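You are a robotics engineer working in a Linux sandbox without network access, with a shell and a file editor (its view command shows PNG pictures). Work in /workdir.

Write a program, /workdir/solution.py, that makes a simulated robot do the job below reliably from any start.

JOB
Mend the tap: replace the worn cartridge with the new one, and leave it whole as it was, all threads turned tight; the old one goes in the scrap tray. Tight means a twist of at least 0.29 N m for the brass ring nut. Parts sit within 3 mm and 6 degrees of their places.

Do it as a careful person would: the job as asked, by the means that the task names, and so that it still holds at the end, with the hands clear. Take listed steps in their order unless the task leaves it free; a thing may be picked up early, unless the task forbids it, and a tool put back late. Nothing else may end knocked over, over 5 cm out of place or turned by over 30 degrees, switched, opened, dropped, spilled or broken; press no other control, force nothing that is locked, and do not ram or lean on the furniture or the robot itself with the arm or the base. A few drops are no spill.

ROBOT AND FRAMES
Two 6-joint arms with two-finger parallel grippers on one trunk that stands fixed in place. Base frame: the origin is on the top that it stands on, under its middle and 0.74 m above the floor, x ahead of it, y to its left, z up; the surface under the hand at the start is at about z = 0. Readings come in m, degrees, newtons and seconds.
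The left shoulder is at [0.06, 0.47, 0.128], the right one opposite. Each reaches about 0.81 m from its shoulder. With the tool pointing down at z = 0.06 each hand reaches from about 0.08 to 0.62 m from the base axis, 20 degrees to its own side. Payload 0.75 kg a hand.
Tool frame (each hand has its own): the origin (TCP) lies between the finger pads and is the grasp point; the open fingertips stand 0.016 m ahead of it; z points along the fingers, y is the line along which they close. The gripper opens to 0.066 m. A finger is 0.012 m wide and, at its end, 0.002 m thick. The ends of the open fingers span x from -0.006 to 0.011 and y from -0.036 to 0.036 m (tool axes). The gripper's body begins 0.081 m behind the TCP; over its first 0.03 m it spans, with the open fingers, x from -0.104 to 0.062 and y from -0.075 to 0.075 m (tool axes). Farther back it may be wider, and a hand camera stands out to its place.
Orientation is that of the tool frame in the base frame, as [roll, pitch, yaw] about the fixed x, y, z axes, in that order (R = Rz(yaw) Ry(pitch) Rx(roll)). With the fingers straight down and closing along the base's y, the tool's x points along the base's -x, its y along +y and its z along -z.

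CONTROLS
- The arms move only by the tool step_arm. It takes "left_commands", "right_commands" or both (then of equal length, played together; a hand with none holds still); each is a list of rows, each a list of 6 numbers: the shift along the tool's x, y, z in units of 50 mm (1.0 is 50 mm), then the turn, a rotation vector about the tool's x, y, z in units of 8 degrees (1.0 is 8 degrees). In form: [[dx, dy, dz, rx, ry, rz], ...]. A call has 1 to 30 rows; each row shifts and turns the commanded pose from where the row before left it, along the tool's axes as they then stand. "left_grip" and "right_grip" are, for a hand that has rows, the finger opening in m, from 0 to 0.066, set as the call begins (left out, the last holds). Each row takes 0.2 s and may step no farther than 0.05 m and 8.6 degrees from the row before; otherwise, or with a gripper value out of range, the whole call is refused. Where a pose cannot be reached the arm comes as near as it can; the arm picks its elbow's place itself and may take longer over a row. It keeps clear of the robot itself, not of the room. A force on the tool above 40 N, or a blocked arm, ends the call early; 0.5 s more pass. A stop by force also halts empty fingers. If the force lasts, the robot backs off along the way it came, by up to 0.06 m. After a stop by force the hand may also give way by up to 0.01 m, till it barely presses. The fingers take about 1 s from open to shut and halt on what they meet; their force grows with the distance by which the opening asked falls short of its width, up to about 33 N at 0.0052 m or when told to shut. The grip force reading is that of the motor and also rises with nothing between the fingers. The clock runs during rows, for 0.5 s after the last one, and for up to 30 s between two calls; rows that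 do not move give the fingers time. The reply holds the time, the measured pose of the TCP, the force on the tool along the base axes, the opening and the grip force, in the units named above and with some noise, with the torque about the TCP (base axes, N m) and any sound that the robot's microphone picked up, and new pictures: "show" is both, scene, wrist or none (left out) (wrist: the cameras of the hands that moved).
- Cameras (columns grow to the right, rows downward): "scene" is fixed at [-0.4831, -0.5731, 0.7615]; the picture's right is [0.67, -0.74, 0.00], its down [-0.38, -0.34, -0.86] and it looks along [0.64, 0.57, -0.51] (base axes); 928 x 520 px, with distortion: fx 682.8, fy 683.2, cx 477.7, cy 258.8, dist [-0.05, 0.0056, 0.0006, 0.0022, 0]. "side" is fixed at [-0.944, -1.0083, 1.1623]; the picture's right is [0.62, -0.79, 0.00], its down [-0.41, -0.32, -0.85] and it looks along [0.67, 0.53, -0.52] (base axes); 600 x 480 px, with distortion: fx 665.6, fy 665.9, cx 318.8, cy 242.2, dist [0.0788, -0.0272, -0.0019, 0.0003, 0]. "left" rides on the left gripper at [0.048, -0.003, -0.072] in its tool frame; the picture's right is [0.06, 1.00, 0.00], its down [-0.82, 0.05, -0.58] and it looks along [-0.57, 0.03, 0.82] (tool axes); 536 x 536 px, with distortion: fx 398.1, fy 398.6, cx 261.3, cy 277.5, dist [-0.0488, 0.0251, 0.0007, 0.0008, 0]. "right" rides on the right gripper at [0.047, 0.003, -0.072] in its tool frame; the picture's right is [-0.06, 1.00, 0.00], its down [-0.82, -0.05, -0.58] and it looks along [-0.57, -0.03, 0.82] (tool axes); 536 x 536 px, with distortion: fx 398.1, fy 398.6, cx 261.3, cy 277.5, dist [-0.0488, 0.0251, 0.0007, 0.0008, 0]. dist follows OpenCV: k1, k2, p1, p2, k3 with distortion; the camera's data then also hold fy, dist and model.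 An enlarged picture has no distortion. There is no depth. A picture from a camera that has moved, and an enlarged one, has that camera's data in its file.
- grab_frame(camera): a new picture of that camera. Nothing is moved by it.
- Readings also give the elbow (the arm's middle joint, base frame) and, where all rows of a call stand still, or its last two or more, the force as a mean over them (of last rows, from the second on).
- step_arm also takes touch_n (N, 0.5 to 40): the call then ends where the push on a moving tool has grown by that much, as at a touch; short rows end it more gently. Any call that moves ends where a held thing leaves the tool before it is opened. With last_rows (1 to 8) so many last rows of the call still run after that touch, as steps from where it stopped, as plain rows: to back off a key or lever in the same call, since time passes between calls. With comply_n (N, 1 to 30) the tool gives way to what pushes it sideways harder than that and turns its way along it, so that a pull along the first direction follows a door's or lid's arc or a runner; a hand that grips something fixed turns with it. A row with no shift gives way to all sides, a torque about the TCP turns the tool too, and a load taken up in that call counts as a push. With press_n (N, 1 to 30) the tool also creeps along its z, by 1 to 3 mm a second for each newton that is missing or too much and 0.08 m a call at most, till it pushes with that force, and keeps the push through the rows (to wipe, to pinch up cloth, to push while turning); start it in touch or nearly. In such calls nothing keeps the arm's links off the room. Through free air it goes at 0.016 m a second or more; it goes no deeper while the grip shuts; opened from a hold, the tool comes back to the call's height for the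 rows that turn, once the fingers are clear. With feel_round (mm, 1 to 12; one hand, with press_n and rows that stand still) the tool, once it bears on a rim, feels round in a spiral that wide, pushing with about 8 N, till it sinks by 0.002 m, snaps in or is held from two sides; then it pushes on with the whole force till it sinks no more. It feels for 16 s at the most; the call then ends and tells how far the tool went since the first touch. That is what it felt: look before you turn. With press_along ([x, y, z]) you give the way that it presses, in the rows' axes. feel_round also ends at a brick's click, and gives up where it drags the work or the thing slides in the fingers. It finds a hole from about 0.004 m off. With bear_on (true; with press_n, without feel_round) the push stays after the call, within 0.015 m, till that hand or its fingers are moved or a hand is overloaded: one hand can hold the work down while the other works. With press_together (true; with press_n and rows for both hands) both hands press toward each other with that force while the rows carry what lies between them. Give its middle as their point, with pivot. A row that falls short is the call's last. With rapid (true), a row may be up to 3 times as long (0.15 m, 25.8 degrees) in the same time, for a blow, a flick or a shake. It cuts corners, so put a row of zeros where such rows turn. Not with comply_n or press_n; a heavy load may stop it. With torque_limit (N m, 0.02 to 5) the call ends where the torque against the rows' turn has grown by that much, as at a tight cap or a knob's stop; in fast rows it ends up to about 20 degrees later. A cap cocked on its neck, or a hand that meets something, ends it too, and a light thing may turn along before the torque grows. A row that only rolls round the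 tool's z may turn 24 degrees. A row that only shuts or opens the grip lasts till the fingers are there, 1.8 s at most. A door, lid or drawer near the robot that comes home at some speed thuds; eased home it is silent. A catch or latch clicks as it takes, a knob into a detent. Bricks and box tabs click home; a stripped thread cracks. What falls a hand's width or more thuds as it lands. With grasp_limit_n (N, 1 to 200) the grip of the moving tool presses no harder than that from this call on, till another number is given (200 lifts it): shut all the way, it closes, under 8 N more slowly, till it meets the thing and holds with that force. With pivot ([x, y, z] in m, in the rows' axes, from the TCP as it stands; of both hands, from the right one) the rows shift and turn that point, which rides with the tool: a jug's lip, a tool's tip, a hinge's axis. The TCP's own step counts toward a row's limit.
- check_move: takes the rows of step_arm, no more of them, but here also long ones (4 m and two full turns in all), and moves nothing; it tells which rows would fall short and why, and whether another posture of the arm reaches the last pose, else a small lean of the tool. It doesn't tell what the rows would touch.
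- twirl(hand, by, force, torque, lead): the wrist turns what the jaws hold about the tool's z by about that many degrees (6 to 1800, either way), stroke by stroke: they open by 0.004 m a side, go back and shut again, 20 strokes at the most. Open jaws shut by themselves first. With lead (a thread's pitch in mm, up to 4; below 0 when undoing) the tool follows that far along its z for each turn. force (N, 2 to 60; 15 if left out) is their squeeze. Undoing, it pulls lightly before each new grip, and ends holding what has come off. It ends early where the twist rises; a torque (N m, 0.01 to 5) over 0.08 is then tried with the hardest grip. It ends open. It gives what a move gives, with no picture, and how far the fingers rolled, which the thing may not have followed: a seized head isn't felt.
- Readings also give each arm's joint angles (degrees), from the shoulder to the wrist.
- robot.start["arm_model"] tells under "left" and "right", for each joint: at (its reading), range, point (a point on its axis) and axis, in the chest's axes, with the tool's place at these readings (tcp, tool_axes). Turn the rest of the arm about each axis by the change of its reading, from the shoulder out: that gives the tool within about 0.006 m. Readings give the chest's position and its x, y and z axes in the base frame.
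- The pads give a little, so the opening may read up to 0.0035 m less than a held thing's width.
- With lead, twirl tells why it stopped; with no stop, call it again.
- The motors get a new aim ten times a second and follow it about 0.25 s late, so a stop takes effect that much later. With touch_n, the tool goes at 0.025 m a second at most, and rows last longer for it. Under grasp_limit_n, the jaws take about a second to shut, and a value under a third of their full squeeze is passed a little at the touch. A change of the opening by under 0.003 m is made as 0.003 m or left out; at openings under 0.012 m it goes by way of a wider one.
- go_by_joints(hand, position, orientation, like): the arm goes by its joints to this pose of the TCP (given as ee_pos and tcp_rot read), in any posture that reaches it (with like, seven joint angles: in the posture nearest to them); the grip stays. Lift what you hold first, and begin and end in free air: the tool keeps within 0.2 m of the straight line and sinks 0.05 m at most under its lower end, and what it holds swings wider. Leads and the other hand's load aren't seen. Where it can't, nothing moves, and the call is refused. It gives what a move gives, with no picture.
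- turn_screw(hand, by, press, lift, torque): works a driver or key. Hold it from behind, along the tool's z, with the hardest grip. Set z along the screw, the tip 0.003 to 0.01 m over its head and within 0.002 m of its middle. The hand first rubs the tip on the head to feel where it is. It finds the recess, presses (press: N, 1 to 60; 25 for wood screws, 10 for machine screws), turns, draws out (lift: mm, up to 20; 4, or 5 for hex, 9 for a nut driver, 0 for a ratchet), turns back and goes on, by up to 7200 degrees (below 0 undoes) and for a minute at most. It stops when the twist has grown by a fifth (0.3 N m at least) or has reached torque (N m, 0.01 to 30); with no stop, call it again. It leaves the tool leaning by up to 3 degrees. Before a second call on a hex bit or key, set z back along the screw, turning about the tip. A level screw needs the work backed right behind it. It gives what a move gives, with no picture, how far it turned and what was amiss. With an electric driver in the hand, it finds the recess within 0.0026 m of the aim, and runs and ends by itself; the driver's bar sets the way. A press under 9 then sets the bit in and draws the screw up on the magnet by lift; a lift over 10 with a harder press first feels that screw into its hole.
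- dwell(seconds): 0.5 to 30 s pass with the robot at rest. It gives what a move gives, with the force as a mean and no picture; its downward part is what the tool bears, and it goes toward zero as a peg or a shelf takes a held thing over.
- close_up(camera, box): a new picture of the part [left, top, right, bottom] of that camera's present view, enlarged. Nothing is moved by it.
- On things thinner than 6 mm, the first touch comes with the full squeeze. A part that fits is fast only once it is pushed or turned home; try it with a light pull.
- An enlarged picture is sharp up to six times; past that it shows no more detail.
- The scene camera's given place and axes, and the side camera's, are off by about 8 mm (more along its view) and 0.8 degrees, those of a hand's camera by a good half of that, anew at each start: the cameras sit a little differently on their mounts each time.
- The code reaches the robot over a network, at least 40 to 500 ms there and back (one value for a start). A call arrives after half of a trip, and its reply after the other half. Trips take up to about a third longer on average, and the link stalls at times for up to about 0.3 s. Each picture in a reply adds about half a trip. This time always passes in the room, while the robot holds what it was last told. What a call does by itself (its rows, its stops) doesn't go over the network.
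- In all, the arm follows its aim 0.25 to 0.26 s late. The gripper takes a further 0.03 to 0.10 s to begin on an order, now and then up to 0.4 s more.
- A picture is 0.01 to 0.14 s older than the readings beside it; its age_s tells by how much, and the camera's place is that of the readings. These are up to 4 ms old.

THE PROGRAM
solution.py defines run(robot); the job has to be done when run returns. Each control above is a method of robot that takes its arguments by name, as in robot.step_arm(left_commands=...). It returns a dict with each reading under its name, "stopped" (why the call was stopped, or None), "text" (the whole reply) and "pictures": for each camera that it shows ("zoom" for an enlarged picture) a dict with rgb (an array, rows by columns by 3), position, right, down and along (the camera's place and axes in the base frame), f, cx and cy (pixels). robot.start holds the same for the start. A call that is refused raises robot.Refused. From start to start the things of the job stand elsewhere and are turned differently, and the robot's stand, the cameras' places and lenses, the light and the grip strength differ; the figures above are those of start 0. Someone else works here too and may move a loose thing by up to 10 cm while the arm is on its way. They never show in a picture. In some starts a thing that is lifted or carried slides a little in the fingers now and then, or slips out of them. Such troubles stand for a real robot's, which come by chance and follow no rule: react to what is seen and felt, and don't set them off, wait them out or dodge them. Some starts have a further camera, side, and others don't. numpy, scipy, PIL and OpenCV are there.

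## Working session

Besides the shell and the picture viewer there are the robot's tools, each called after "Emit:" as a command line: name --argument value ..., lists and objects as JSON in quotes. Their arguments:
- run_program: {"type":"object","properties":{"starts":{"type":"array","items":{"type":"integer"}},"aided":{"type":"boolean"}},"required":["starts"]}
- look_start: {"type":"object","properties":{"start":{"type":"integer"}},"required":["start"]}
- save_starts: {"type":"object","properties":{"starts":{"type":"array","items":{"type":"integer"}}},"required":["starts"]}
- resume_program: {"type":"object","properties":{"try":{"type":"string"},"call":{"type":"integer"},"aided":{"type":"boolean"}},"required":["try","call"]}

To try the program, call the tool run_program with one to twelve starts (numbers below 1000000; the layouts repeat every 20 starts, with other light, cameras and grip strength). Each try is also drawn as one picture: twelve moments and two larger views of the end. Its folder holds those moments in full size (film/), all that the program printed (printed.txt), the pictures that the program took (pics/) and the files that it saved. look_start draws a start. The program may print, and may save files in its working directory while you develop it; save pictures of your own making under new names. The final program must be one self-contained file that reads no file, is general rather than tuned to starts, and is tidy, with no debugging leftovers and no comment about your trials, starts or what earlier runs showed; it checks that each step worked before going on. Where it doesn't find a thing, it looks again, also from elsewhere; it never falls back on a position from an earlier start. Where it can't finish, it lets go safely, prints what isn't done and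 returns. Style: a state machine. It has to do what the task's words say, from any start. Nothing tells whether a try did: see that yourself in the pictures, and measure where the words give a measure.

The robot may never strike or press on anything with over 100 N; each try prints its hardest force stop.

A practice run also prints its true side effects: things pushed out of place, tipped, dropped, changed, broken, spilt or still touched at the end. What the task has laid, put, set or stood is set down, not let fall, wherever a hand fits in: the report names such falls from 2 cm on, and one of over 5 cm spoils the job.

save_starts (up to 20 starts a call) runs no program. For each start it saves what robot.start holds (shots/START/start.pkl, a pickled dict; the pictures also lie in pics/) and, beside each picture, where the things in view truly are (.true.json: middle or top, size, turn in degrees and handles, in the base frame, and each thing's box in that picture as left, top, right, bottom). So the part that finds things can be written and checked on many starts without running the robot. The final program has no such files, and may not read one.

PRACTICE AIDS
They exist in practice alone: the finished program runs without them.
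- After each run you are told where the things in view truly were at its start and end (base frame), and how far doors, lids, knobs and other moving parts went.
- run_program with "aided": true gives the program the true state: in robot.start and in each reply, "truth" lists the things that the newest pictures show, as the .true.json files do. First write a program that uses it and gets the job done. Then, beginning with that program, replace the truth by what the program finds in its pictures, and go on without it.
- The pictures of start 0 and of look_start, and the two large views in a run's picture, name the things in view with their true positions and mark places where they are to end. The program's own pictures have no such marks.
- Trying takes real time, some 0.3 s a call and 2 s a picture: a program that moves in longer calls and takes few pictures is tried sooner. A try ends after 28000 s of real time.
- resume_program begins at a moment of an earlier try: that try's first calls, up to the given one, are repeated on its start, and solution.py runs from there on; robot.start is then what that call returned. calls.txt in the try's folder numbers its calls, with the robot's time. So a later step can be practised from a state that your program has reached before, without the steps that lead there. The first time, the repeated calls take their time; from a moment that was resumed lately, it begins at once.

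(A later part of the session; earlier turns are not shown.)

```bash
cd /workdir; cat src/d_shapes.py
```

```text
# ---------------------------------------------------------------- shapes

YAWS = np.arange(24) * 15 * DEG


def drum(radius, bottom, top):
    """Corner points of a cylinder about z."""
    return np.array([radius * toward(yaw) + UP * z for yaw in YAWS[::2] for z in (bottom, top)])


def brick(low, high):
    return grid(*zip(low, high)).astype(float)


def glints(normals, points, eye, up):
    """Whether polished faces with these normals mirror the room rather than the table."""
    sight = unit(eye - points)
    facing = (normals * sight).sum(-1)
    return (facing > 0.05) & (2 * facing * (normals @ up) - sight @ up > -0.15)


class Turned:
    """A part that is round about its z axis, with the origin at its foot; sizes are given in mm.

    `solids` are the cylinders (radius, bottom, top) that it fills; `rims` are its circular outlines and `creases`
    the circles that also show against the part itself, both as (radius, height). It comes to rest at `tilts`
    (degrees about its x), and drops into these rests by itself when it is let go at one of the `tips`.
    """

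    def __init__(self, colour, solids, rims, creases, tilts=(0, 90, 180), tips=(6, 12, 96, 102)):
        self.colour = colour
        self.solids, self.rims, self.creases = (np.array(rows, float) / 1000 for rows in (solids, rims, creases))
        self.radius, self.height = self.solids[:, 0].max(), self.solids[:, 2].max()
        self.middle = UP * self.height / 2
        self.pieces = [drum(*solid) for solid in self.solids if solid[2] - solid[1] > 0.002]
        self.tilts, self.tips = tilts, tips

    @property
    def hull(self):
        return np.concatenate(self.pieces)

    def lowest(self, pose):
        return apply(pose, self.hull)[:, 2].min()

    def resting(self, axes):
        """Its pose with these axes on the table, the middle over the origin."""
        pose = frame(-axes @ self.middle, axes)
        return raised(pose, -self.lowest(pose))

    def rests(self):
        """Axes for the ways in which it comes to rest on the table."""
        return [turn([tilt * DEG, 0, 0]) for tilt in self.tilts]

    def strewn(self, turns, point):
        """Its poses on a surface at the point, with each of these axes and at all headings."""
        return [upright(point, yaw) @ self.resting(axes) for axes in turns for yaw in self.headings(axes)]

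    def releases(self):
        """The poses in which it may be let go, the most upright first."""
        return [self.resting(turn([side * tilt * DEG, 0, 0]))
                for tilt in sorted(self.tilts + self.tips) for side in ((1, -1) if tilt % 180 else (1,))]

    def spins(self, pose):
        """Whether it is the same to the hand from every heading."""
        return lean_of(pose) < 5 * DEG

    def aliases(self, pose):
        """The poses that are the same as this one, with x about level."""
        if self.spins(pose):
            return pose @ nudges(yaw=YAWS)
        return pose @ nudges(yaw=np.arctan2(-pose[2, 0], pose[2, 1]) + np.array([0, 12, -12, 24, -24, 36, -36]) * DEG)

    def perches(self):
        """Axes for the ways in which it may hang on the tap."""
        return [turn([roll * DEG, 0, 0]) for roll in range(0, 51, 10)]

    def headings(self, axes):
        """The yaws that cover how it may be turned when it lies with these axes."""
        return span(0 if self.spins(axes) else 176 * DEG, 8 * DEG / max(np.sin(lean_of(axes)), 0.2))

    def hides(self, points, eye, margin=0.0):
        return np.any([behind_cylinder(points, eye, radius + margin, bottom - margin, top + margin)
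                       for radius, bottom, top in self.solids], axis=0)

    def borders(self, eye, up):
        """The points of its rims that show against the background."""
        edges = sum((circle_edges(eye, radius, height, self.colour) for radius, height in self.rims), NO_EDGES)
        return self.skyline(edges, eye)

    def skyline(self, edges, eye):
        beyond = edges.points + 0.0005 * edges.normals
        return edges.only(~self.hides(beyond + unit(beyond - eye), eye))

    def outline(self, eye, up):
        """The edges that show from the eye; `up` is the way up in its own frame."""
        edges = sum((circle_edges(eye, *crease, ANY) for crease in self.creases), self.borders(eye, up))
        for radius, bottom, top in self.solids:
            if top - bottom > 0.009 and (self.colour != ANY or abs(up[2]) < 0.7):
                edges += self.skyline(flank_edges(eye, radius, bottom + 0.001, top - 0.001, self.colour), eye)
        return edges.only(~self.hides(edges.points, eye, -0.0004))

    def seen_in(self, base, pose):
        """Its outline at a pose, as a model whose own frame is `base`."""
        within = inverse(base) @ pose
        return lambda eye: self.outline(apply(inverse(within), eye), pose[2, :3]).moved(within)


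class Polished(Turned):
    """A chrome part, whose rims show where a face beside them glints."""

    def borders(self, eye, up):
        edges = sum((circle_edges(eye, radius, height, ANY) for radius, height in self.rims), NO_EDGES)
        ends = UP * np.sign(edges.points[:, 2:] - self.height / 2)
        sides = unit(edges.points * [1, 1, 0])
        return edges.only(glints(ends, edges.points, eye, up) | glints(sides, edges.points, eye, up))


class Lever(Polished):
    """A round hub with a flat handle toward -x."""

    HANDLE = frame([-0.0605, 0, 0.025], turn([0, 8 * DEG, 0]))
    HALF = np.array([0.0365, 0.0097, 0.0027])

    def __init__(self, *sizes):
        super().__init__(*sizes, tips=(28, 35, 42, 97, 104))
        self.middle = np.array([-0.025, 0, 0.017])
        self.pieces.append(apply(self.HANDLE, self.HALF * grid(span(1, 0.5), (-1, 1), (-1, 1))))

    def rests(self):
        sides = [turn([side * np.pi / 2, 0, 0]) @ turn(UP * side * 8.5 * DEG) for side in (1, -1)]
        return [np.eye(3), *sides, turn([0, 4 * DEG, 0]) @ turn([np.pi, 0, 0])]

    def perches(self):
        return [turn([0, pitch * DEG, 0]) @ turn([roll * DEG, 0, 0])
                for pitch in range(-24, 37, 12) for roll in (-20, 0, 20)]

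    def headings(self, axes):
        return span(176 * DEG, 8 * DEG)

    def spins(self, pose):
        return False

    def aliases(self, pose):
        return pose[None]

    def borders(self, eye, up):
        hub = super().borders(eye, up)
        hub = hub.only((hub.points[:, 0] > -0.012) | (abs(hub.points[:, 1]) > 0.013) | (hub.points[:, 2] < 0.01))
        eye, up = apply(inverse(self.HANDLE), eye), up @ self.HANDLE[:3, :3]
        handle, (length, across, thick) = NO_EDGES, np.diag(self.HALF)
        for face, side in ((thick, across), (-thick, across), (across, thick), (-across, thick)):
            if glints(unit(face), face, eye, up):
                for edge in (side, -side):
                    handle += line_edges(eye, face + edge - 0.85 * length, face + edge + 0.85 * length, edge, 24, ANY)
                handle += line_edges(eye, face - length - 0.6 * side, face - length + 0.6 * side, -length, 4, ANY)
        return hub + handle.moved(self.HANDLE)


CARTRIDGE = [(17.5, 0, 36), (16.5, 36, 37), (12, 37, 56), (11, 56, 57), (4.8, 57, 75)]
HUB, HUB_RIMS = [(23.8, 0, 24.5), (21, 24.5, 27)], [(21, 27), (23.6, 24.5), (23.6, 0)]
SHAPES = {
    "worn cartridge": Turned(ANY, CARTRIDGE, [(17.4, 1), (17.4, 36), (11.8, 56)], [(4.8, 74)], (0, 90), (6, 12)),
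    "new cartridge": Turned(BLUE, CARTRIDGE, [(17.4, 6), (17.4, 36), (11.8, 56)], [(4.8, 74)], (0, 90), (6, 12)),
    "ring nut": Turned(YELLOW, [(24.2, 0, 19.3), (23.4, 19.3, 20)], [(24.2, 0.5), (24.1, 19.3), (23.4, 20)],
                       [(12.4, 20), (23.4, 20), (21, 0)]),
    "white ring": Turned(PALE, [(20.6, 0, 9)], [(20.6, 0.5), (20.6, 8.5)], [(12.1, 8.7), (12.1, 0.3)], (0, 90),
                         (20, 40)),
    "dome": Polished(ANY, [(27.3, 0, 34), (25.4, 34, 36.6), (21.5, 36.6, 39)], [(21.5, 39), (25.5, 36.6), (27.2, 0)],
                     [(12.7, 39), (25.5, 0)]),
    "lever": Lever(ANY, HUB, HUB_RIMS, [(8.2, 27), (7, 0)]),
    "lever with button": Lever(ANY, HUB + [(10.7, 27, 36)], HUB_RIMS, [(10.7, 27), (10.7, 35.3), (7, 0)]),
    "button": Turned(RED, [(6.9, 0, 6), (10.7, 6, 15.3), (9.5, 15.3, 16)],
                     [(10.7, 7), (10.7, 15.2), (9.5, 16), (6.8, 0.5)], [(6.7, 0), (10.5, 6)], (0, 53, 90, 180)),
}
ROUGHNESS = 0.0004      # how far the parts' true outlines are from these shapes

PLATE = (0.055, 0.062, 0.018)
SPOUT = ((-0.128, -0.019, 0.04), (0, 0.019, 0.085))
COLLAR_TOP, BUTTON_TOP = 0.111, 0.1745
TRAY = (0.065, 0.055, 0.03)
TRAY_FLOOR = 0.004
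LEAFLET = (0.0965, 0.21, 0.265)
LEAFLET_RIDGE = 0.028


def tap_outline(eye):
    """The whole tap's foot plate and button; its spout points toward -x."""
    plate = slab_edges(eye, PLATE, 0.006, PALE)
    hidden = behind_cylinder(plate.points, eye, 0.031, 0.02, 0.14) | behind_box(plate.points, eye, *SPOUT) \
        | behind_cylinder(plate.points, eye, 0.026, 0.14, 0.168) \
        | behind_box(plate.points, eye, (-0.1, -0.015, 0.15), (0, 0.015, 0.177))
    rim = circle_edges(eye, 0.011, BUTTON_TOP, RED)
    return plate.only(~hidden) + rim.only(((eye - rim.points)[:, :2] * rim.points[:, :2]).sum(1) < 5e-5)


def tap_with_spout(eye):
    """The tap's outline with the sides of its spout, which tell how it is turned."""
    return sum((line_edges(eye, [-0.06, side * 0.015, 0.066], [-0.12, side * 0.015, 0.081], [0, side, 0], 24, PALE)
                for side in (-1, 1)), tap_outline(eye))


def tray_outline(eye):
    edges = slab_edges(eye, TRAY, 0.014, YELLOW)
    return edges.only(edges.kinds == YELLOW)


def leaflet_outline(eye):
    """The printed face of the standing leaflet, which looks toward -x."""
    depth, width, height = LEAFLET
    corners = np.array([[-depth, -width, 0], [-depth, width, 0], [LEAFLET_RIDGE, width, height],
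                        [LEAFLET_RIDGE, -width, height]])
    return sum((line_edges(eye, 0.93 * a + 0.07 * b, 0.07 * a + 0.93 * b, a + b - 2 * corners.mean(0), 12, PALE)
                for a, b in zip(corners, np.roll(corners, -1, 0))), NO_EDGES)


# ---------------------------------------------------------------- finding things

def tap_under(view, button, yaws, tilt):
    """Score and pose of a tap whose button shows where that point does, for a view that may be off by `tilt`."""
    eye, top = view.pose[:3, 3], frame(UP * BUTTON_TOP)
    centres = [upright(eye + (button - eye) * depth, yaw) @ inverse(top)
               for yaw in yaws for depth in 1 + span(tilt, 0.07)]
    tilts = span(tilt, 2 * DEG)
    _, pose = search(view, tap_with_spout, centres, top @ nudges(roll=tilts, pitch=tilts) @ inverse(top), 0.005)
    centres = [frame(unit(button - eye) * depth) @ pose for depth in span(0.012, 0.006)]
    tilts = span(2 * DEG, 0.7 * DEG)
    moves = top @ nudges(roll=tilts, pitch=tilts, yaw=span(6 * DEG, 2 * DEG)) @ inverse(top)
    return search(view, tap_with_spout, centres, moves, 0.002)


def find_leaflet(views):
    """The leaflet's pose that agrees best with all views, and its mean score in the best two."""
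    def scores(poses, stride):
        return np.array([sweep(view, outline, poses, stride) for view in views])

    outline = leaflet_outline(np.array([-1.0, 0.0, 0.6]))
    poses = nudges(np.arange(-0.1, 0.8, 0.03), span(0.8, 0.03), yaw=span(100 * DEG, 10 * DEG))
    shifts = span(0.03, 0.0075)
    around = nudges(shifts, shifts, yaw=span(9 * DEG, 1.5 * DEG))
    poses = np.concatenate([pose @ around for pose in poses[np.argsort(-scores(poses, 0.025).sum(0))[:8]]])
    fine = scores(poses, 0.012)
    best = fine.sum(0).argmax()
    return poses[best], np.sort(fine[:, best])[-2:].mean()


def find_part(view, shape, guess, doubt, tilt=0.7 * DEG, rise=0.002):
    """Fit and pose of a part that lies about as guessed, within `doubt` sideways."""
    pose = level = frame(apply(guess, shape.middle))
    outline = shape.seen_in(level, guess)
    if doubt > 0.005:
        yaws = span(0 if shape.spins(guess) else 12 * DEG, 2 * DEG)
        _, pose = search(view, outline, level @ nudges(yaw=yaws), nudges(span(doubt, 0.002), span(doubt, 0.002)), 0.002)
    shifts = span(min(doubt, 0.003), 0.0005)
    _, pose = search(view, outline, [pose], nudges(shifts, shifts, span(2 * rise, 0.001)), 0.0006)
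    spread = spread_of((0.003, 0.003, rise), (tilt, tilt, 3 * DEG))
    fit = Fit(view, outline, at_height(pose, level[2, 3]), spread, pose, roughness=ROUGHNESS)
    return fit, upright(fit.pose[:3, 3], yaw_of(fit.pose)) @ inverse(level) @ guess


def make_out(views, shape, guesses, doubt, depth, tilt):
    """Share and pose of a part that lies like one of the guesses, within `doubt` sideways and `depth` in height.

    Each view proposes poses; those on which all views agree best are refined, by up to twice `tilt`, and fitted.
    """
    def best_of(views, pose, moves, stride):
        level = frame(apply(pose, shape.middle))
        outline, poses = shape.seen_in(level, pose), level @ moves
        outlines = [outline(view.pose[:3, 3] - level[:3, 3]).sparse() for view in views]
        scores = sum(sweep(view, edges, poses, stride, 0.6) * len(edges) ** 0.5 for view, edges in zip(views, outlines))
        return scores.max(), poses[scores.argmax()] @ inverse(level) @ pose

    def leading(scored, count):
        """The best poses, so many of each tilt."""
        tilts = {}
        for _, pose in sorted(scored, key=lambda each: -each[0]):
            tilts.setdefault(round(tilt_of(pose) / (25 * DEG)), []).append(pose)
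        return [pose for poses in tilts.values() for pose in poses[:count]]

    stride, agreed, fitted = min(0.004, shape.radius / 4), [], []
    sideways, near = nudges(span(doubt, stride), span(doubt, stride)), span(stride, stride / 2)
    for view in views:
        for pose in leading((best_of([view], guess, sideways, stride) for guess in guesses), 6):
            sight = apply(pose, shape.middle) - view.pose[:3, 3]
            moves = [frame(sight * rise / sight[2]) @ nudges(near, near) for rise in span(depth, stride / 2)]
            agreed.append(best_of(views, pose, np.concatenate(moves), stride / 2))
    near, tilts = span(0.0015, 0.0015), span(tilt, 4 * DEG)
    for pose in leading(agreed, 4):
        for _ in range(2):
            _, pose = best_of(views, pose, nudges(near, near, near, tilts, tilts, span(4 * DEG, 4 * DEG)), 0.0015)
        fits = [find_part(view, shape, pose, 0.003, 2 * DEG, 0.001)[0] for view in views]
        fitted.append((sum(fit.support for fit in fits), np.mean([fit.share for fit in fits]), pose))
    return max(fitted, key=lambda each: each[0])[1:]


def find_held(view, shape, tool, taken):
    """Share and pose of a held part, and whether it has slid or turned between the pads from its pose `taken`."""
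    pads, fitted = tool @ frame(PAD), []
    for reach, stride, swings in ((0.003, 0.0005, (0,)), (0.012, 0.001, span(28 * DEG, 4 * DEG))):
        shifts, slid = span(reach, stride), len(swings) > 1
        spread = spread_of((0.002, 0.0004, 0.002), np.array([0.3, 2 if slid else 1, 2]) * DEG)
        for swing in nudges(pitch=swings):
            outline = shape.seen_in(pads, pads @ swing @ inverse(pads) @ taken)
            _, start = search(view, outline, [pads], nudges(x=shifts, z=shifts), stride + 0.0001)
            fit = Fit(view, outline, start if slid else pads, spread, start, roughness=ROUGHNESS / 2)
            change = step_of(inverse(pads) @ fit.pose @ swing)
            merit = fit.share - slid * (0.135 + 4 * norm(change[:3]) + 0.1 * norm(change[3:]))
            fitted.append((merit, fit.share, fit.pose @ swing @ inverse(pads) @ taken, slid))
    return max(fitted, key=lambda each: each[0])[1:]


def find_tray(view, guess, doubt):
    """Score and pose of the tray within `doubt` of the guess."""
    shifts = span(doubt, 0.008)
    centres = guess @ nudges(yaw=span(90 * DEG, 9 * DEG))
    _, pose = search(view, tray_outline, centres, nudges(shifts, shifts), 0.008, 0.55)
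    shifts = span(0.008, 0.002)
    return search(view, tray_outline, [pose], nudges(shifts, shifts, yaw=span(9 * DEG, 3 * DEG)), 0.003, 0.55)
```

```bash
cd /workdir; cat src/z_dev.py; grep -n "does not get" -B25 -A6 runs/034_start64/log.txt | cut -c1-200 | head -70
```

```text
# DEV
import pickle, traceback, time as _time
np.set_printoptions(precision=1, suppress=True, linewidth=220)
LOG=open('log.txt','w',buffering=1)
_print=print
def log(*a): _print(*a,file=LOG)
DEV=dict(t=0,truth={},pic=0,M=None,recs=[],n=0)
def _wrap(cls,name,after=None,before=None):
    f=getattr(cls,name)
    def g(self,*a,**k):
        if before: before(self,*a,**k)
        r=f(self,*a,**k)
        if after: after(self,r,*a,**k)
        return r
    setattr(cls,name,g)
def rel(P):
    M=DEV['M']; P=inverse(M.tap)@P if M.survey else P
    return '%s tilt%s hd%.0f'%(P[:3,3]*1e3,P[:2,2]/DEG,heading_of(P)/DEG if P[2,2]<0 else yaw_of(P)/DEG)
def held(s):
    p=DEV['M'].part
    return 'held '+rel(s.pose@inverse(p.grip.pose)) if p is not None and p.grip is not None else ''
def _read(s,r,reply):
    DEV['t']=reply['time']; s.last=reply
    if reply.get('truth'): DEV['truth']={t['name']:t for t in reply['truth'] if 'centre' in t}
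    x=[l for l in reply['text'].split('\n') if not l.startswith(('left','right','chest','time','stops so'))]
    if reply['stopped'] or x: log('    ! t%.0f'%reply['time'],reply['stopped'],x)
_wrap(Arm,'read',_read)
TN={'worn cartridge':'worn cartridge','new cartridge':'new cartridge','ring nut':'brass ring nut','white ring':'white','dome':'chrome dome','lever':'tap lever','button':'red index button'}
def tru(part):
    if part is None: return ''
    return [(t['centre'],t['foot_top_z'][0],t['yaw'],t['tilt']) for n,t in DEV['truth'].items() if TN[part.name] in n]
def _look(s,v):
    DEV['pic']+=1; DEV['view']=v; v.n=DEV['pic']
    p=DEV['frame']['pictures'][s.hand]; M=DEV['M']
    if DEV['frame'].get('truth'): DEV['truth']={t['name']:t for t in DEV['frame']['truth'] if 'centre' in t}
    DEV['recs'].append(dict(n=v.n,t=DEV['t'],state=DEV.get('state'),part=M.part and M.part.name,hand=s.hand,pics={'p':dict({k:x for k,x in p.items() if k!='rgb'},png=cv2.imencode('.png',p['rgb'][:,:,::-1])[1])},tool=s.pose,mount=s.mount,width=s.width,tap=M.survey and M.tap,truth=DEV['frame'].get('truth'),grip=M.part and M.part.grip and M.part.grip.pose,taken=M.part and M.part.taken and M.part.taken.pose,pose=M.part and M.part.pose,q=s.q))
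_wrap(Arm,'look',_look)
def _fit(s,r,view,outline,expected,*a,**k):
    if not hasattr(view,'n') or DEV.get('quiet'): return
    DEV['recs'][view.n-1].setdefault('fits',[]).append((s.pose,s.share))
    log('    fit#%d %.2f d%s at'%(view.n,s.share,step_of(inverse(expected)@s.pose)*[1e3,1e3,1e3,57,57,57]),rel(s.pose),tru(DEV['M'].part))
_wrap(Fit,'__init__',_fit)
def _move(s,r,*a,**k):
    if k.get('force') is not None: log('      step',rel(s.pose),'load %.1f F %.1f w%.1f'%(k['force'],s.force,s.width*1e3))
_wrap(Arm,'move',_move)
_wrap(Arm,'push',lambda s,r,t,*a,**k:log('    push to %.1f'%(t[2,3]*1e3),a,'left %.1f'%(r*1e3),rel(s.pose),'F %.1f'%s.force,held(s)))
_wrap(Arm,'settle',lambda s,r,t,*a,**k:log('    settle',rel(s.pose),'miss',(s.pose-t)[:3,3]*1e3))
_wrap(Arm,'grip',lambda s,r,o:log('    grip %.0f -> %.1f'%(o*1e3,s.width*1e3),s.last[s.hand+'_gripper_force']))
_wrap(Arm,'spin',lambda s,r,a,*x,**k:log('    spin %.1f'%(a/DEG),r,'T %.2f'%s.twist,rel(s.pose)))
_wrap(Room,'travel',lambda s,r,arm,t,*a,**k:log('    travel',arm.hand,rel(arm.pose),'t%.0f'%DEV['t']))
def _fn(name,fmt):
    f=globals()[name]
    def g(*a,**k):
        r=f(*a,**k); log('    '+name,fmt(r)); return r
    globals()[name]=g
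_fn('find_leaflet',lambda r:(r[0][:2,3]*1e3,round(yaw_of(r[0])/DEG-90),round(r[1],2)))
_fn('find_tray',lambda r:(round(r[0],2),r[1][:2,3]*1e3,round(yaw_of(r[1])/DEG)))
_fn('tap_under',lambda r:(round(r[0],2),r[1][:2,3]*1e3,round(yaw_of(r[1])/DEG)))
_fn('find_mount',lambda r:None if r is None else r[:3,3]*1e3)
_wrap(Arm,'forget_aim',before=lambda s:log('    FORGET',(s.aim-s.neutral(s.q))/DEG,s.q/DEG))
def _sq(f):
    def g(s,*a):
        DEV['quiet']=True
        try: return f(s,*a)
        finally: DEV['quiet']=False
    return g
Mender.sight_tap=_sq(Mender.sight_tap)
_wrap(Survey,'add',lambda s,r,a,v,f:log('    share %.2f'%f.share))
_wrap(Mender,'sight_tap',lambda s,r,*a:log('  sight',s.arm.hand,a,'%.1f'%(r*1e3),s.tap[:2,3]*1e3,'%.1f'%(yaw_of(s.tap)/DEG)))
def _state(name):
    def before(s,*a):
        DEV['state']=name
        if name!='plan': log('== %s %s t%.0f cpu%.0f'%(name,s.part.name if s.part else '',DEV['t'],_time.process_time()))
    _wrap(Mender,name,before=before)
for _n in 'look_round find_tap calibrate take_stock plan take_off unscrew pick_up lay_down put_on press_home inspect screw_on tighten find recover finish give_up'.split(): _state(_n)
def print(*a): _print(*a); log('TROUBLE',*a,'t%.0f'%DEV['t'])
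def _quiet(name,after):
    f=globals()[name]
    def g(*a,**k):
        q=DEV.get('quiet'); DEV['quiet']=True; t=_time.process_time()
        try: r=f(*a,**k)
        finally: DEV['quiet']=q
        if not q: after(r,_time.process_time()-t,*a)
        return r
    globals()[name]=g
def _name(shape): return next(n for n,s in SHAPES.items() if s is shape)
TN['lever with button']='tap lever'
def _note(view,shape,r): DEV['recs'][view.n-1].update(part=_name(shape)); DEV['recs'][view.n-1].setdefault('fits',[]).append((r[1],r[0]))
def _d(a,b): return '%s %s'%((b-a)[:3,3]*1e3,turn_of(b[:3,:3]@a[:3,:3].T)/DEG)
_quiet('find_part',lambda r,t,view,shape,guess,*a:(_note(view,shape,(r[0].share,r[1])),log('    part#%d %.2f d'%(view.n,r[0].share),_d(guess,r[1]),'at',rel(r[1]),'tilt %.0f'%(tilt_of(r[1])/DEG),tru(DEV['M'].part))))
_quiet('find_held',lambda r,t,view,shape,tool,taken:(_note(view,shape,r),log('    held#%d %.2f %s d'%(view.n,r[0],'SLID' if r[2] else ''),_d(inverse(tool)@taken,inverse(tool)@r[1]),'tilt %.0f'%(tilt_of(r[1])/DEG),tru(DEV['M'].part))))
_quiet('make_out',lambda r,t,views,shape,g,*a:([_note(v,shape,r) for v in views],log('  MADE OUT',[v.n for v in views],len(g),'%.2f'%r[0],apply(r[1],shape.middle)*1e3,'tilt %.0f cpu %.0f'%(tilt_of(r[1])/DEG,t),[x for n,x in ((n,(t['centre'],t['tilt'])) for n,t in DEV['truth'].items()) if TN[_name(shape)] in n])))
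_wrap(Room,'strays',lambda s,r,v,sh:log('    strays#%s'%getattr(v,'n',''),[p[:2]*1e3 for p in r]))
def _lean(t): return 'lean %.0f (x%+.2f y%+.2f)'%(lean_of(t)/DEG,t[2,0],t[2,1])
_wrap(Planner,'way',lambda s,r,**k:log('  WAY',r[0].hand,'grip',next(i for i,g in enumerate(s.part.grips) if g is r[1]),_lean(r[2]),'from tilt %.0f'%(tilt_of(s.part.pose)/DEG),'cpu%.0f'%_time.process_time()))
_wrap(Mender,'place_for',lambda s,r:log('  PLACE',s.arm.hand,r[:3,3]*1e3,_lean(r),'tilt %.0f'%(tilt_of(r@inverse(s.part.grip.pose))/DEG),'cpu%.0f'%_time.process_time()))
_wrap(Mender,'take_stock',lambda s,r:log('  lever yaw %.1f'%(s.lever.yaw/DEG),'errors',[a.errors/DEG for a in s.arms]))
class _Robot:
    def __init__(s,r): s.r=r
    def __getattr__(s,n): return getattr(s.r,n)
    def grab_frame(s,**k): DEV['frame']=s.r.grab_frame(**k); return DEV['frame']
def run(robot):
    robot=_Robot(robot)
    M=DEV['M']=Mender.__new__(Mender); M.survey=None
    try:
        M.__init__(robot); M.run()
    except Exception:
        log(traceback.format_exc()); _print('CRASH',traceback.format_exc()[-150:])
    pickle.dump(DEV['recs'],open('rec.pkl','wb'))
    pickle.dump(dict(cells=M.room.cells,free=M.room.free,solids={n:[x.points for x in s] for n,s in M.room.solids.items()}),open('room.pkl','wb'))
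333-    held#57 0.72  d [ 0.3 -0.2  5.1] [0.1 0.3 0.1] tilt 0 [([0.208, -0.122, 0.082], 0.045, -116.0, 1)]
334-    settle [-109.7 -218.7   83.3] tilt[0.  0.5] hd75 miss [0.4 0.6 0.2]
335-      step [-109.7 -218.7   81.3] tilt[0.  0.5] hd75 load 0.0 F 1.8 w22.6
336-      step [-109.8 -218.7   79.3] tilt[-0.   0.4] hd75 load 0.0 F 1.5 w22.6
337-      step [-109.8 -218.7   77.5] tilt[-0.   0.5] hd75 load 0.0 F 2.0 w22.6
338-      step [-110.2 -219.5   75.3] tilt[-0.   0.4] hd75 load 0.1 F 1.6 w22.6
339-      step [-110.1 -219.6   72.8] tilt[-0.   0.4] hd75 load 0.0 F 1.6 w22.6
340-      step [-109.7 -218.7   70.8] tilt[-0.   0.5] hd75 load 0.0 F 1.6 w22.6
341-      step [-109.7 -219.1   68.8] tilt[-0.   0.6] hd76 load 0.0 F 1.5 w22.6
342-      step [-109.9 -219.1   67.8] tilt[0.  0.7] hd76 load 0.0 F 9.2 w22.6
343-      step [-109.9 -219.    67.8] tilt[0.  0.7] hd76 load 2.5 F 8.5 w22.6
344-    push to 46.2 (4,) left 21.6 [-109.9 -219.    67.8] tilt[0.  0.7] hd76 F 8.5 held [-109.9 -219.     5.6] tilt[-0.  -0.3] hd-105
345-    grip 45 -> 44.5 0.1
346-    part#58 0.82 d [-0.6 -0.2 -1.5] [ 0.  -0.  -0.2] at [-110.5 -220.     4.2] tilt[ 0. -0.] hd-105 tilt 0 [([0.207, -0.124, 0.042], 0.004, -116.0, 0)]
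347-    travel right [-116.9 -237.7  250.3] tilt[0.2 0.2] hd68 t671
348-    find_tray (np.float64(1.0), array([ 201.7, -121.9]), 69)
349-== pick_up new cartridge t671 cpu28
350-  WAY left grip 7 lean 12 (x+0.21 y+0.00) from tilt 0 cpu29
351-    travel right [  -8.7 -568.5  325.9] tilt[-0.9  1.2] hd0 t678
352-    travel left [111.9 -82.8 126.3] tilt[ -2.2 -11.7] hd75 t684
353-    part#60 0.80 d [-1.8 -1.2 -0.5] [-0.  -0.  -0.3] at [ 105.2 -103.    -1. ] tilt[0. 0.] hd-15 tilt 0 [([0.425, -0.004, 0.038], 0.0, 91.0, 0)]
354-    settle [109.6 -83.8  99. ] tilt[ -3.  -11.4] hd75 miss [-0.8 -0.3 -2.4]
355-    part#61 0.82 d [-0.1  0.4 -0.4] [ 0.  -0.  -0.9] at [ 105.2 -102.7   -1.4] tilt[0. 0.] hd-16 tilt 0 [([0.425, -0.004, 0.038], 0.0, 91.0, 0)]
356-    settle [110.4 -83.6 101.8] tilt[ -3.3 -11.3] hd74 miss [-0.2 -0.4  0.7]
357-    settle [108.  -93.5  51.3] tilt[ -3.4 -11.4] hd74 miss [0.3 0.1 1. ]
358:TROUBLE pick_up: the left hand does not get to its place t719
359-== recover new cartridge t719 cpu29
360-    grip 66 -> 65.6 0.0
361-== find new cartridge t724 cpu29
362-    travel left [ 39.3 -83.7 155.4] tilt[ 6.3 -7.7] hd2 t728
363-    travel left [ 59.9 -42.4 153.1] tilt[ 5.8 -8.2] hd-53 t732
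364-    travel left [103.9 -36.1 162.8] tilt[ 6.1 -8.3] hd-107 t735
```

```bash
cd /workdir; cat src/f_room.py src/g_plan.py
```

```text
# ---------------------------------------------------------------- the room: obstacles, free places and ways

SAFE_HEIGHT = 0.32


class Solid:
    """A convex obstacle with these corner points; for a hand it reaches down to the table."""

    def __init__(self, pose, points, margin=0.0):
        self.points = apply(pose, points)
        hull = ConvexHull(np.r_[self.points, self.points * [1, 1, 0] - 0.05 * UP])
        self.planes = np.unique(hull.equations.round(5), axis=0) - [0, 0, 0, margin]
        self.low, self.high = hull.min_bound - margin, hull.max_bound + margin

    def distances(self, points, limit):
        """How far each point is from it, up to the limit."""
        near = ((points > self.low - limit) & (points < self.high + limit)).all(-1)
        distances = np.full(near.shape, limit)
        distances[near] = (points[near] @ self.planes[:, :3].T + self.planes[:, 3]).max(-1)
        return distances


@lru_cache(maxsize=32)
def hand_points(opening):
    """Points on the fingers, their rail, the camera's bracket and the wrist, in the tool frame."""
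    fingers = [(x, side * (opening / 2 + y), TIP - 0.076 * s) for s in np.linspace(0, 1, 7) for side in (-1, 1)
               for x in (-0.003 - 0.028 * s, 0.0094 + 0.015 * s) for y in (0.008 * s, 0.002 + 0.034 * s)]
    return np.r_[fingers, grid(span(0.035, 0.035), span(0.078, 0.02), (-0.075, -0.13)),
                 grid(np.linspace(-0.115, 0.065, 10), span(0.03, 0.03), (-0.068, -0.15)),
                 grid((0.04, 0.065), span(0.03, 0.03), (-0.058,)), grid((-0.04, 0.04), (-0.04, 0.04), (-0.2,))]


def clears_table(tools, opening):
    """Whether fingertips, body and camera stay off the table, by more the farther they are from the tips."""
    points = np.r_[hand_points(opening)[:56], grid((-0.104, 0.062), (-0.075, 0.075), (-0.081,)), [[0.065, 0, -0.058]]]
    return (tools[..., 2, :3] @ points.T + tools[..., 2, 3:] > 0.001 + 0.07 * (TIP - points[:, 2])).all(-1)


def round_about(position, pose):
    """The pose, which is given for the origin, at that position and at all headings."""
    return [upright(position, yaw) @ pose for yaw in YAWS]


def vantages(arm, point, distance, back, rolls):
    """Tool poses from which the camera sees the point; the hand leans where the point is far."""
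    bearing = arm.chain.bearing(point)
    return [hand_down(point, bearing, lean * DEG) @ upright(0, -roll * DEG) @ frame([back, 0, -distance])
            for lean in (0, 10, 20, 30, 40, 50) for roll in rolls]


class Room:
    """What stands on the table, where the table is bare, and how a hand gets about."""

    CELL = 0.01

    def __init__(self, arms):
        pole = frame(UP * 0.07, turn([0, -19 * DEG, 0]))
        self.solids = {"robot": [Solid(frame(), drum(0.058, 0, 0.045)), Solid(frame(), drum(0.046, 0, 0.095)),
                                 Solid(pole, drum(0.029, 0, 0.6))]}
        for arm in arms:
            base = at_height(frame(arm.chain.shoulder), 0)
            self.solids["robot"] += [Solid(base, drum(0.118, 0, 0.02)), Solid(base, drum(0.077, 0, 0.17)),
                                     Solid(base, brick((-0.22, -0.06, 0), (0, 0.06, 0.06)))]
        self.cells = grid(np.arange(-0.3, 0.7, self.CELL), span(0.8, self.CELL), (0.0,))
        self.free = np.zeros(len(self.cells))
        self.charted, self.wall = False, np.inf

    def set_tap(self, tap):
        pieces = (brick(-np.array(PLATE) * [1, 1, 0], PLATE), brick(*SPOUT), drum(0.029, 0, COLLAR_TOP))
        self.solids["tap"] = [Solid(tap, piece) for piece in pieces]

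    def set_leaflet(self, pose):
        depth, width, height = LEAFLET
        foot, ridge = grid((-depth, depth), (-width, width), (0,)), grid((LEAFLET_RIDGE,), (-width, width), (height,))
        self.solids["leaflet"] = [Solid(pose, np.r_[foot, ridge], 0.012)]

    def set_tray(self, pose):
        x, y, z = TRAY
        pieces = [brick((-x, -y, 0), (x, y, TRAY_FLOOR))]
        for side in (-1, 1):
            pieces += [brick((-x, side * y, 0), (x, side * (y - 0.008), z)),
                       brick((side * x, -y, 0), (side * (x - 0.008), y, z))]
        self.solids["tray"] = [Solid(pose, piece) for piece in pieces]

    def set_part(self, part):
        self.solids[part.name] = [Solid(part.pose, piece) for piece in part.shape.pieces]

    def mask(self, view):
        """Rule out the parts of a picture that known things cover."""
        for name, solids in self.solids.items():
            for solid in solids if name != "wall" else ():
                view.hide(solid.points, 0.005)

    def chart(self, views, tap):
        """Note how far round each cell the table is bare: most views show it in the tint that it has round the tap.

        Whatever lies beyond the table's far edge is taken for a wall.
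        """
        votes = np.zeros(len(self.cells))
        near = self.cells[abs(np.linalg.norm(self.cells - tap[:3, 3], axis=1) - 0.18) < 0.09]
        for view in views:
            self.mask(view)
            pixels, (alike, other) = view.pixels(self.cells)[:, None], view.against(near)
            votes += (view.shows(pixels) * view.sample(alike - 0.9 * other.astype(np.float32), pixels))[:, 0]
        rows = np.unique(self.cells[:, 0])
        free = cv2.distanceTransform((votes > 0.05).reshape(len(rows), -1).astype(np.uint8), cv2.DIST_L2, 5) * self.CELL
        self.wall = max([tap[0, 3] + 0.35, *(rows[(free > 0.035).sum(1) > 10] + 0.03)])
        self.solids["wall"] = [Solid(frame(), brick((self.wall, -2, 0), (2, 2, 2)))]
        self.free, self.charted = free.ravel(), True

    def rule_out(self, point):
        self.free = np.minimum(self.free, np.linalg.norm(self.cells - point * [1, 1, 0], axis=1) - 0.03)

    def strays(self, view, shape):
        """Points where the view shows something of the shape's size that is not one of the known things."""
        self.mask(view)
        return view.blobs(view.against(self.cells[self.free > 0.01])[1], 0.7 * shape.radius, 2 * shape.radius)

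    def distances(self, points, skip=(), limit=0.03):
        """How far each point is from the nearest obstacle, up to the limit."""
        distances = np.full(points.shape[:-1], limit)
        low, high = points.reshape(-1, 3).min(0) - limit, points.reshape(-1, 3).max(0) + limit
        for solid in (solid for name, solids in self.solids.items() if name not in skip for solid in solids):
            if (solid.high > low).all() and (solid.low < high).all():
                distances = np.minimum(distances, solid.distances(points, limit))
        return distances

    def sees(self, eye, point):
        """Whether nothing known stands between the eye and a point in the open."""
        room = self.distances(point)
        return room < 0 or self.distances(np.linspace(point, eye, 16)[1:]).min() > min(room, 0.012)

    def clearances(self, arm, tools, opening, load=NO_POINTS, skip=()):
        """The room left round hand, forearm and load at each tool pose."""
        points = np.r_[hand_points(opening), load]
        return self.distances(np.array([np.r_[apply(tool, points), arm.chain.forearm(tool)] for tool in tools]),
                              skip).min(1)

    def ranked(self, arm, tools, opening, load=NO_POINTS, skip=(), need=0.008, back=0.05):
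        """Those of the tool poses that the arm gets to from `back` behind them, the roomiest and plainest first."""
        tools = [tool for tool in tools if max(map(arm.chain.stretch, (raised(tool, back), backed(tool, back)))) < 0.97]
        if tools:
            gaps = np.minimum(self.clearances(arm, tools, opening, load, skip),
                              self.clearances(arm, [backed(tool, back) for tool in tools], opening, NO_POINTS, skip))
            costs = [0.004 * abs(arm.chain.roll(tool)) + 0.04 * lean_of(tool) for tool in tools] - gaps
            yield from (tools[i] for i in np.argsort(costs)
                        if gaps[i] > need and arm.reaches(tools[i]) and arm.reaches(backed(tools[i], back)))

    def best(self, *args, **options):
        return next(self.ranked(*args, **options), None)

    def places(self, radius, cost, skip=()):
        """Bare places for a part of that radius, a little apart and the cheapest first."""
        cells = self.cells[self.free > radius + 0.016]
        cells = cells[self.distances(cells, skip, 0.1) > radius + 0.032]
        cells = cells[np.argsort([cost(cell) for cell in cells])]
        while len(cells):
            yield cells[0]
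            cells = cells[np.linalg.norm(cells - cells[0], axis=1) > 0.019]

    def routes(self, chain, start, target):
        """Ways up, across and down: the low ones first, then the high ones, then those drawn in toward the shoulder."""
        level = max(start[2, 3], target[2, 3])
        if not self.charted and apart(start, target) > 0.15:
            level = max(level, SAFE_HEIGHT)
        heights = np.arange(level, 0.38, 0.02)
        if self.charted:
            heights = np.r_[heights, np.arange(level, min(start[2, 3], target[2, 3]), -0.03)]
        for stretch in (0.95, 0.65, 0.5):
            for height in heights:
                ends = [at_height(end, height) for end in (start, target)]
                inner = [chain.drawn_in(end, stretch) for end in ends] if stretch < 0.9 else []
                yield [start, chain.drawn_in(ends[0]), *inner, chain.drawn_in(ends[1]), target]

    @staticmethod
    def climbs(chain, end):
        """Ways from a pose up to the safe height that step aside first, the shortest first."""
        for step in sorted(grid(span(0.12, 0.04), span(0.12, 0.04), (0.0, 0.04, 0.1)), key=norm):
            aside = chain.drawn_in(frame(step) @ end)
            if norm(chain.wrist(aside)[:2]) > 0.16:
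                yield [end, aside, chain.drawn_in(at_height(aside, SAFE_HEIGHT + 0.02))]

    def route(self, arm, target, opening=None):
        """The first clear way of the hand to the target, or None."""
        def clear(route):
            course = arm.chain.course(route, 0.015)
            lowest = [apply(tool, np.r_[load, [UP * TIP]])[:, 2].min() for tool in route[:1] + course]
            return min(lowest) > min(0.015, lowest[0] - 0.002) \
                and self.clearances(arm, course, width, load).min() > need

        def detours():
            up, down = (next(filter(clear, self.climbs(arm.chain, end)), None) for end in (start, target))
            for stretch in (0.95, 0.65, 0.5) if up and down else ():
                yield up + [arm.chain.drawn_in(way[-1], stretch) for way in (up, down)] + down[::-1]

        start, load = arm.pose, arm.load
        width = arm.width if len(load) else max(arm.width, opening or 0)
        roomy = min(0.02, self.clearances(arm, [start, target], width, load).min() - 0.002)
        for need in (roomy, min(roomy, 0.006) - 0.002):
            for routes in (self.routes(arm.chain, start, target), detours()):
                for route in filter(clear, routes):
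                    return route[1:]
        return None

    def travel(self, arm, target, opening=None):
        """Take the hand to the target; if it is empty, with that opening."""
        route = self.route(arm, target, opening)
        if route is None:
            raise Trouble(f"there is no clear way for the {arm.hand} hand")
        if len(arm.load):
            arm.move(*route, stride=0.02)
        else:
            arm.move(*route, stride=0.03, grip=opening)


# ---------------------------------------------------------------- parts, and how to move them

class Grip(NamedTuple):
    """The tool's pose in a part's frame, and what the gripper then reads."""

    pose: np.ndarray
    width: float

    @property
    def opening(self):
        return min(OPEN, self.width + 0.022)


def grips_at(base, leans, width):
    """Grips that close along the y of a frame and come down its z at these leans, with the camera on either side."""
    return [Grip(base @ hand_down(0, heading, lean * DEG) @ frame(-PAD), width)
            for lean in sorted(leans, key=abs) for heading in (0, np.pi)]


def grips_round(shape, waist, width):
    """Grips across a round part at all leans; the waist moves so that the fingertips stay off the part's ends."""
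    grips = []
    for lean in sorted(range(-174, 181, 6), key=abs):
        dip = 0.007 * abs(np.cos(lean * DEG)) + 0.0072 * abs(np.sin(lean * DEG))
        height = max(waist, dip) if abs(lean) < 60 else min(waist, shape.height - dip) if abs(lean) > 120 else waist
        grips += grips_at(upright(UP * height, np.pi / 2), (lean,), width)
    return grips


def grips_along(shape, radius):
    """Grips on the two ends of a round part that lies on its side, that far from its axis."""
    return grips_at(frame([0, radius, shape.height / 2], turn([-np.pi / 2, 0, 0])), (0,), shape.height - 0.0005)


def lever_grips(width):
    """Across the hub from above, along the hub from below, and by the handle's flats from either side."""
    grips = grips_at(frame(UP * 0.011), range(-24, 25, 12), width)
    grips += grips_at(upright(UP * 0.008, np.pi / 2), range(126, 235, 6), width)
    for side in (1, -1):
        grips += grips_at(Lever.HANDLE @ frame([0.017, 0, 0], turn([side * np.pi / 2, 0, 0])), (0,), 0.005)
    return grips


class Part:
    """A loose part of the tap; heights are those of its foot, or from its foot."""

    def __init__(self, name, seat, bite, grasp, width, waists=(), ends=None, prod=None, ledge=None):
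        self.name, self.shape = name, SHAPES[name]
        self.seat = seat        # where it belongs on the tap
        self.bite = bite        # how far above its seat it begins to resist
        self.grasp = grasp      # where the TCP takes it from straight above
        self.straight = Grip(hand_down(UP * grasp, np.pi), width)
        self.grips = [self.straight] + (lever_grips(width) if isinstance(self.shape, Lever) else [])
        for waist in waists:    # height and width of each place round which it can be taken at any lean
            self.grips += grips_round(self.shape, *waist)
        if ends is not None:    # how far from its axis it can be taken by its ends
            self.grips += grips_along(self.shape, ends)
        self.prod = prod        # the opening with which the fingertips press on its top
        self.ledge = ledge or self.shape.height     # the height of the top on which they press
        self.yaw = 0.0          # how it is turned on the tap
        self.pose = None        # where it lies, or last lay
        self.stops = []         # where it has been set down on its present way
        self.guesses = []       # the doubtful poses at which it has been tried for
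        self.grip = None        # how it is held, as last seen
        self.taken = None       # how it is held, as it was taken or last slid

    def load(self, grip):
        return apply(inverse(grip.pose), self.shape.hull)

    def hover(self, grip):
        """How far behind that grip the fingertips are clear of it."""
        return max(TIP + 0.014 - self.load(grip)[:, 2].min(), 0.025)

    def tools(self, pose, grip):
        return self.shape.aliases(pose) @ grip.pose


def stage(pose):
    """How many regrasps a part is from standing: 0 upright, 1 on its side, 2 upside down."""
    return int(tilt_of(pose) > 45 * DEG) + int(tilt_of(pose) > 120 * DEG)


# What a place must offer: nothing, that the arm which finishes the part's way gets at it, or a whole step onward.
ANYWHERE, HANDED, ONWARD = range(3)


class Planner:
    """Chooses how a part is taken and set down, so that each move brings it nearer to the tap or the tray."""

    def __init__(self, room, part, arms, tap, tray=None):
        self.room, self.part, self.arms, self.tap, self.tray = room, part, arms, tap, tray
        self.releases, self.verdicts = part.shape.releases(), {}
        self.stages = [next((stage(pose) for pose in self.releases if clears_table(pose @ grip.pose, grip.opening)), 2)
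                       for grip in part.grips]
        self.last_legs = [(arms[0], part.straight)]
        if tray is not None:
            legs = ((arm, grip) for grip in part.grips[:27] for arm in arms if self.into_tray(arm, grip) is not None)
            self.last_legs = list(islice(legs, 3))
        self.finisher = self.last_legs[0][0] if self.last_legs else arms[0]

    def take_at(self, arm, pose, grip, need, back=0.05):
        """The best tool pose with which the arm has that grip on the part at that pose, or None."""
        ground = self.part.shape.lowest(pose)
        tools = self.part.tools(pose, grip)
        tools = tools[clears_table(raised(tools, -ground if ground < 0.015 else 0.0), grip.opening)]
        return self.room.best(arm, tools, grip.opening, skip=(self.part.name,), need=need, back=back)

    def settings(self, arm, grip, release, point, need):
        """The tool poses with which the arm sets the part down at the point, the best first."""
        return self.room.ranked(arm, round_about(point, release @ grip.pose), grip.opening, self.part.load(grip),
                                (self.part.name,), need)

    def into_tray(self, arm, grip):
        """The tool pose that stands the part in the tray, or None."""
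        release = raised(self.releases[0], TRAY_FLOOR + 0.006)
        return next(self.settings(arm, grip, release, self.tray[:3, 3], 0.005), None)

    def leads_on(self, pose, demand):
        """Whether the part, let go at that pose, is at a place that meets the demand."""
        if stage(pose) == 0:
            point = apply(pose, self.part.shape.middle) * [1, 1, 0]
            pose = upright(point, 0 if self.part.shape.spins(frame()) else yaw_of(pose)) @ self.releases[0]
        if demand == HANDED:
            legs = [(self.finisher, grip) for grip in self.part.grips]
        elif stage(pose):
            legs = [(arm, grip) for grip, reached in zip(self.part.grips, self.stages) if reached < stage(pose)
                    for arm in self.arms]
        else:
            legs = self.last_legs
        key = (demand, *pose.round(3).ravel())
        if demand != ANYWHERE and key not in self.verdicts:
            self.verdicts[key] = any(self.take_at(arm, pose, grip, 0.018, 0.07) is not None for arm, grip in legs)
        return self.verdicts.get(key, True)

    def place(self, arm, grip, release, demand, need=0.025):
        """The tool pose that sets the part on the table in that pose, at a place that meets the demand, or None.

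        The tips of fingers that point down may reach the table a little before the part does.
        """
        def cost(point):
            reach = max(norm((point - each.chain.shoulder)[:2]) for each in (arm, self.finisher)[:1 + bool(demand)])
            return norm(point - self.tap[:3, 3]) + 0.8 * max(reach, 0.26) + 3 * max(reach - 0.48, 0.04 - point[0], 0)

        shape, tool = self.part.shape, release @ grip.pose
        if clears_table(raised(tool, 0.01 if lean_of(tool) < 25 * DEG else 0.0), grip.opening):
            for point in islice(self.room.places(shape.radius + norm(shape.middle[:2]), cost, (self.part.name,)), 90):
                if any(stage(pose) == stage(release) and norm((apply(pose, shape.middle) - point)[:2]) < 0.03
                       for pose in self.part.stops):
                    continue
                for tool in islice(self.settings(arm, grip, release, point, need), 1 if shape.spins(release) else 8):
                    if self.leads_on(tool @ inverse(grip.pose), demand):
                        return tool
        return None

    def aims(self, stages):
        """The poses in which to let go of the part, each with a demand on the place, the most useful first."""
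        return [(release, demand) for reached in stages for demand in (ONWARD, HANDED, ANYWHERE)
                for release in self.releases if stage(release) == reached]

    def gains(self, arm, release, demand):
        """Whether the part is better off after the arm has set it down like this."""
        return stage(release) < stage(self.part.pose) or demand == ONWARD \
            or demand == HANDED and arm is not self.finisher

    def setting(self, arm, grip):
        """The most useful tool pose that sets the held part down, or None; the last resort is to leave it as held."""
        aims = sorted(self.aims(range(3)), key=lambda aim: not self.gains(arm, *aim))
        aims.append((self.part.shape.resting((hand_down(0, 0) @ inverse(grip.pose))[:3, :3]), ANYWHERE))
        tools = (self.place(arm, grip, *aim, need) for aim in aims for need in (0.025, 0.012))
        return next((tool for tool in tools if tool is not None), None)

    def way(self, due):
        """Arm, grip and tool pose that take the part from where it lies; if it is `due`, to its goal if may be."""
        pose = self.part.pose
        for need in (0.008, 0.001):
            for arm, grip in self.last_legs if due and tilt_of(pose) < 5 * DEG else ():
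                tool = self.take_at(arm, pose, grip, need)
                if tool is not None:
                    return arm, grip, tool
            ways = [(arm, grip, self.take_at(arm, pose, grip, need)) for grip in self.part.grips for arm in self.arms]
            ways = [way for way in ways if way[2] is not None]
            for release, demand in self.aims(range(stage(pose) + 1)):
                def strain(way):
                    arm, grip, tool = way
                    return max(lean_of(tool), lean_of(release @ grip.pose)) + 0.2 * (arm is not self.finisher) \
                        + 0.3 * max(-tool[2, 0], 0)

                tries = Counter()
                for arm, grip, tool in sorted(ways, key=strain):
                    if self.gains(arm, release, demand) and clears_table(release @ grip.pose, grip.opening):
                        tries[arm] += 1
                        if tries[arm] < 3 and self.place(arm, grip, release, demand) is not None:
                            return arm, grip, tool
        raise Trouble(f"the hands cannot get at the {self.part.name}")
```

```bash
cd /workdir; ls runs/034_start64; head -3 runs/034_start64/calls.txt | cut -c1-400; awk '{print}' runs/034_start64/calls.txt | grep -nE "\b(69[5-9]|70[0-9]|71[0-9]|72[0-4])\.[0-9]+ ?s" | cut -c1-260 | head -40; sed -n 365,385p runs/034_start64/log.txt | cut -c1-200
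```

```text
calls.txt
film
film.png
log.txt
pics
printed.txt
rec.pkl
room.pkl
solution.py
1 4.0 s step_arm
2 9.0 s step_arm
3 9.4 s grab_frame
373:373 696.2 s step_arm
374:374 697.4 s step_arm
375:375 698.7 s step_arm
376:376 699.9 s step_arm
377:377 701.1 s step_arm
378:378 702.3 s step_arm
379:379 703.5 s step_arm
380:380 705.7 s step_arm
381:381 706.9 s step_arm
382:382 709.0 s step_arm
383:383 710.2 s step_arm
384:384 711.4 s step_arm
385:385 712.6 s step_arm
386:386 713.8 s step_arm
387:387 715.0 s step_arm
388:388 716.2 s step_arm
389:389 717.4 s step_arm
390:390 718.6 s step_arm
391:391 720.7 s step_arm
392:392 723.7 s step_arm
  MADE OUT [62, 63, 64] 46 0.83 [417.5  -6.6  37. ] tilt 0 cpu 1 [([0.425, -0.004, 0.038], 0)]
== pick_up new cartridge t735 cpu30
  WAY left grip 7 lean 12 (x+0.21 y+0.00) from tilt 0 cpu32
    travel left [112.1 -80.7 125. ] tilt[ -2.8 -11.8] hd76 t745
    part#65 0.83 d [ 0.4  0.1 -0.1] [-0.  -0.  -0.4] at [ 105.3 -102.8   -0.6] tilt[0. 0.] hd-15 tilt 0 [([0.425, -0.004, 0.038], 0.0, 91.0, 0)]
    settle [110.6 -84.1 103.1] tilt[ -3.1 -11.4] hd75 miss [ 0.  -0.8  1.4]
    part#66 0.84 d [-0.1 -0.1 -0.3] [-0. -0. -1.] at [ 105.1 -102.9   -1. ] tilt[-0.  0.] hd-16 tilt 0 [([0.425, -0.004, 0.038], 0.0, 91.0, 0)]
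    settle [110.  -83.7 101.4] tilt[ -3.3 -11.3] hd74 miss [-0.7 -0.2  0. ]
    settle [107.  -93.7  50.4] tilt[ -3.5 -11.5] hd74 miss [-0.7  0.2 -0.3]
    settle [107.9 -97.2  32.8] tilt[ -3.2 -11.4] hd74 miss [1.3 0.7 1.6]
    grip 0 -> 33.4 29.4
    held#67 0.67  d [-0.7  0.1  0.9] [-0.1 -0.3 -0.8] tilt 1 [([0.419, 0.004, 0.059], 0.021, 90.0, 1)]
== lay_down new cartridge t776 cpu32
  PLACE left [104.8 177.   34. ] lean 12 (x+0.21 y-0.00) tilt 0 cpu32
    travel left [-207.8   83.4   57.7] tilt[11.   6.4] hd-151 t788
    held#68 0.64  d [-0.8  0.1  1.2] [-0.1 -0.1 -0.9] tilt 1 [([0.119, 0.187, 0.061], 0.023, -134.0, 1)]
    settle [-208.7   78.9   51.2] tilt[10.3  6.3] hd-150 miss [ 0.2  0.2 -0.2]
      step [-208.6   78.3   48.3] tilt[10.3  5.9] hd-150 load 0.0 F 2.1 w33.4
      step [-208.8   79.4   46.4] tilt[10.3  5.9] hd-150 load 0.0 F 2.0 w33.4
      step [-209.7   79.4   43.3] tilt[10.4  6.2] hd-151 load 0.0 F 0.2 w33.4
      step [-209.4   79.2   40.4] tilt[10.5  5.9] hd-151 load 0.0 F 1.7 w33.4
```

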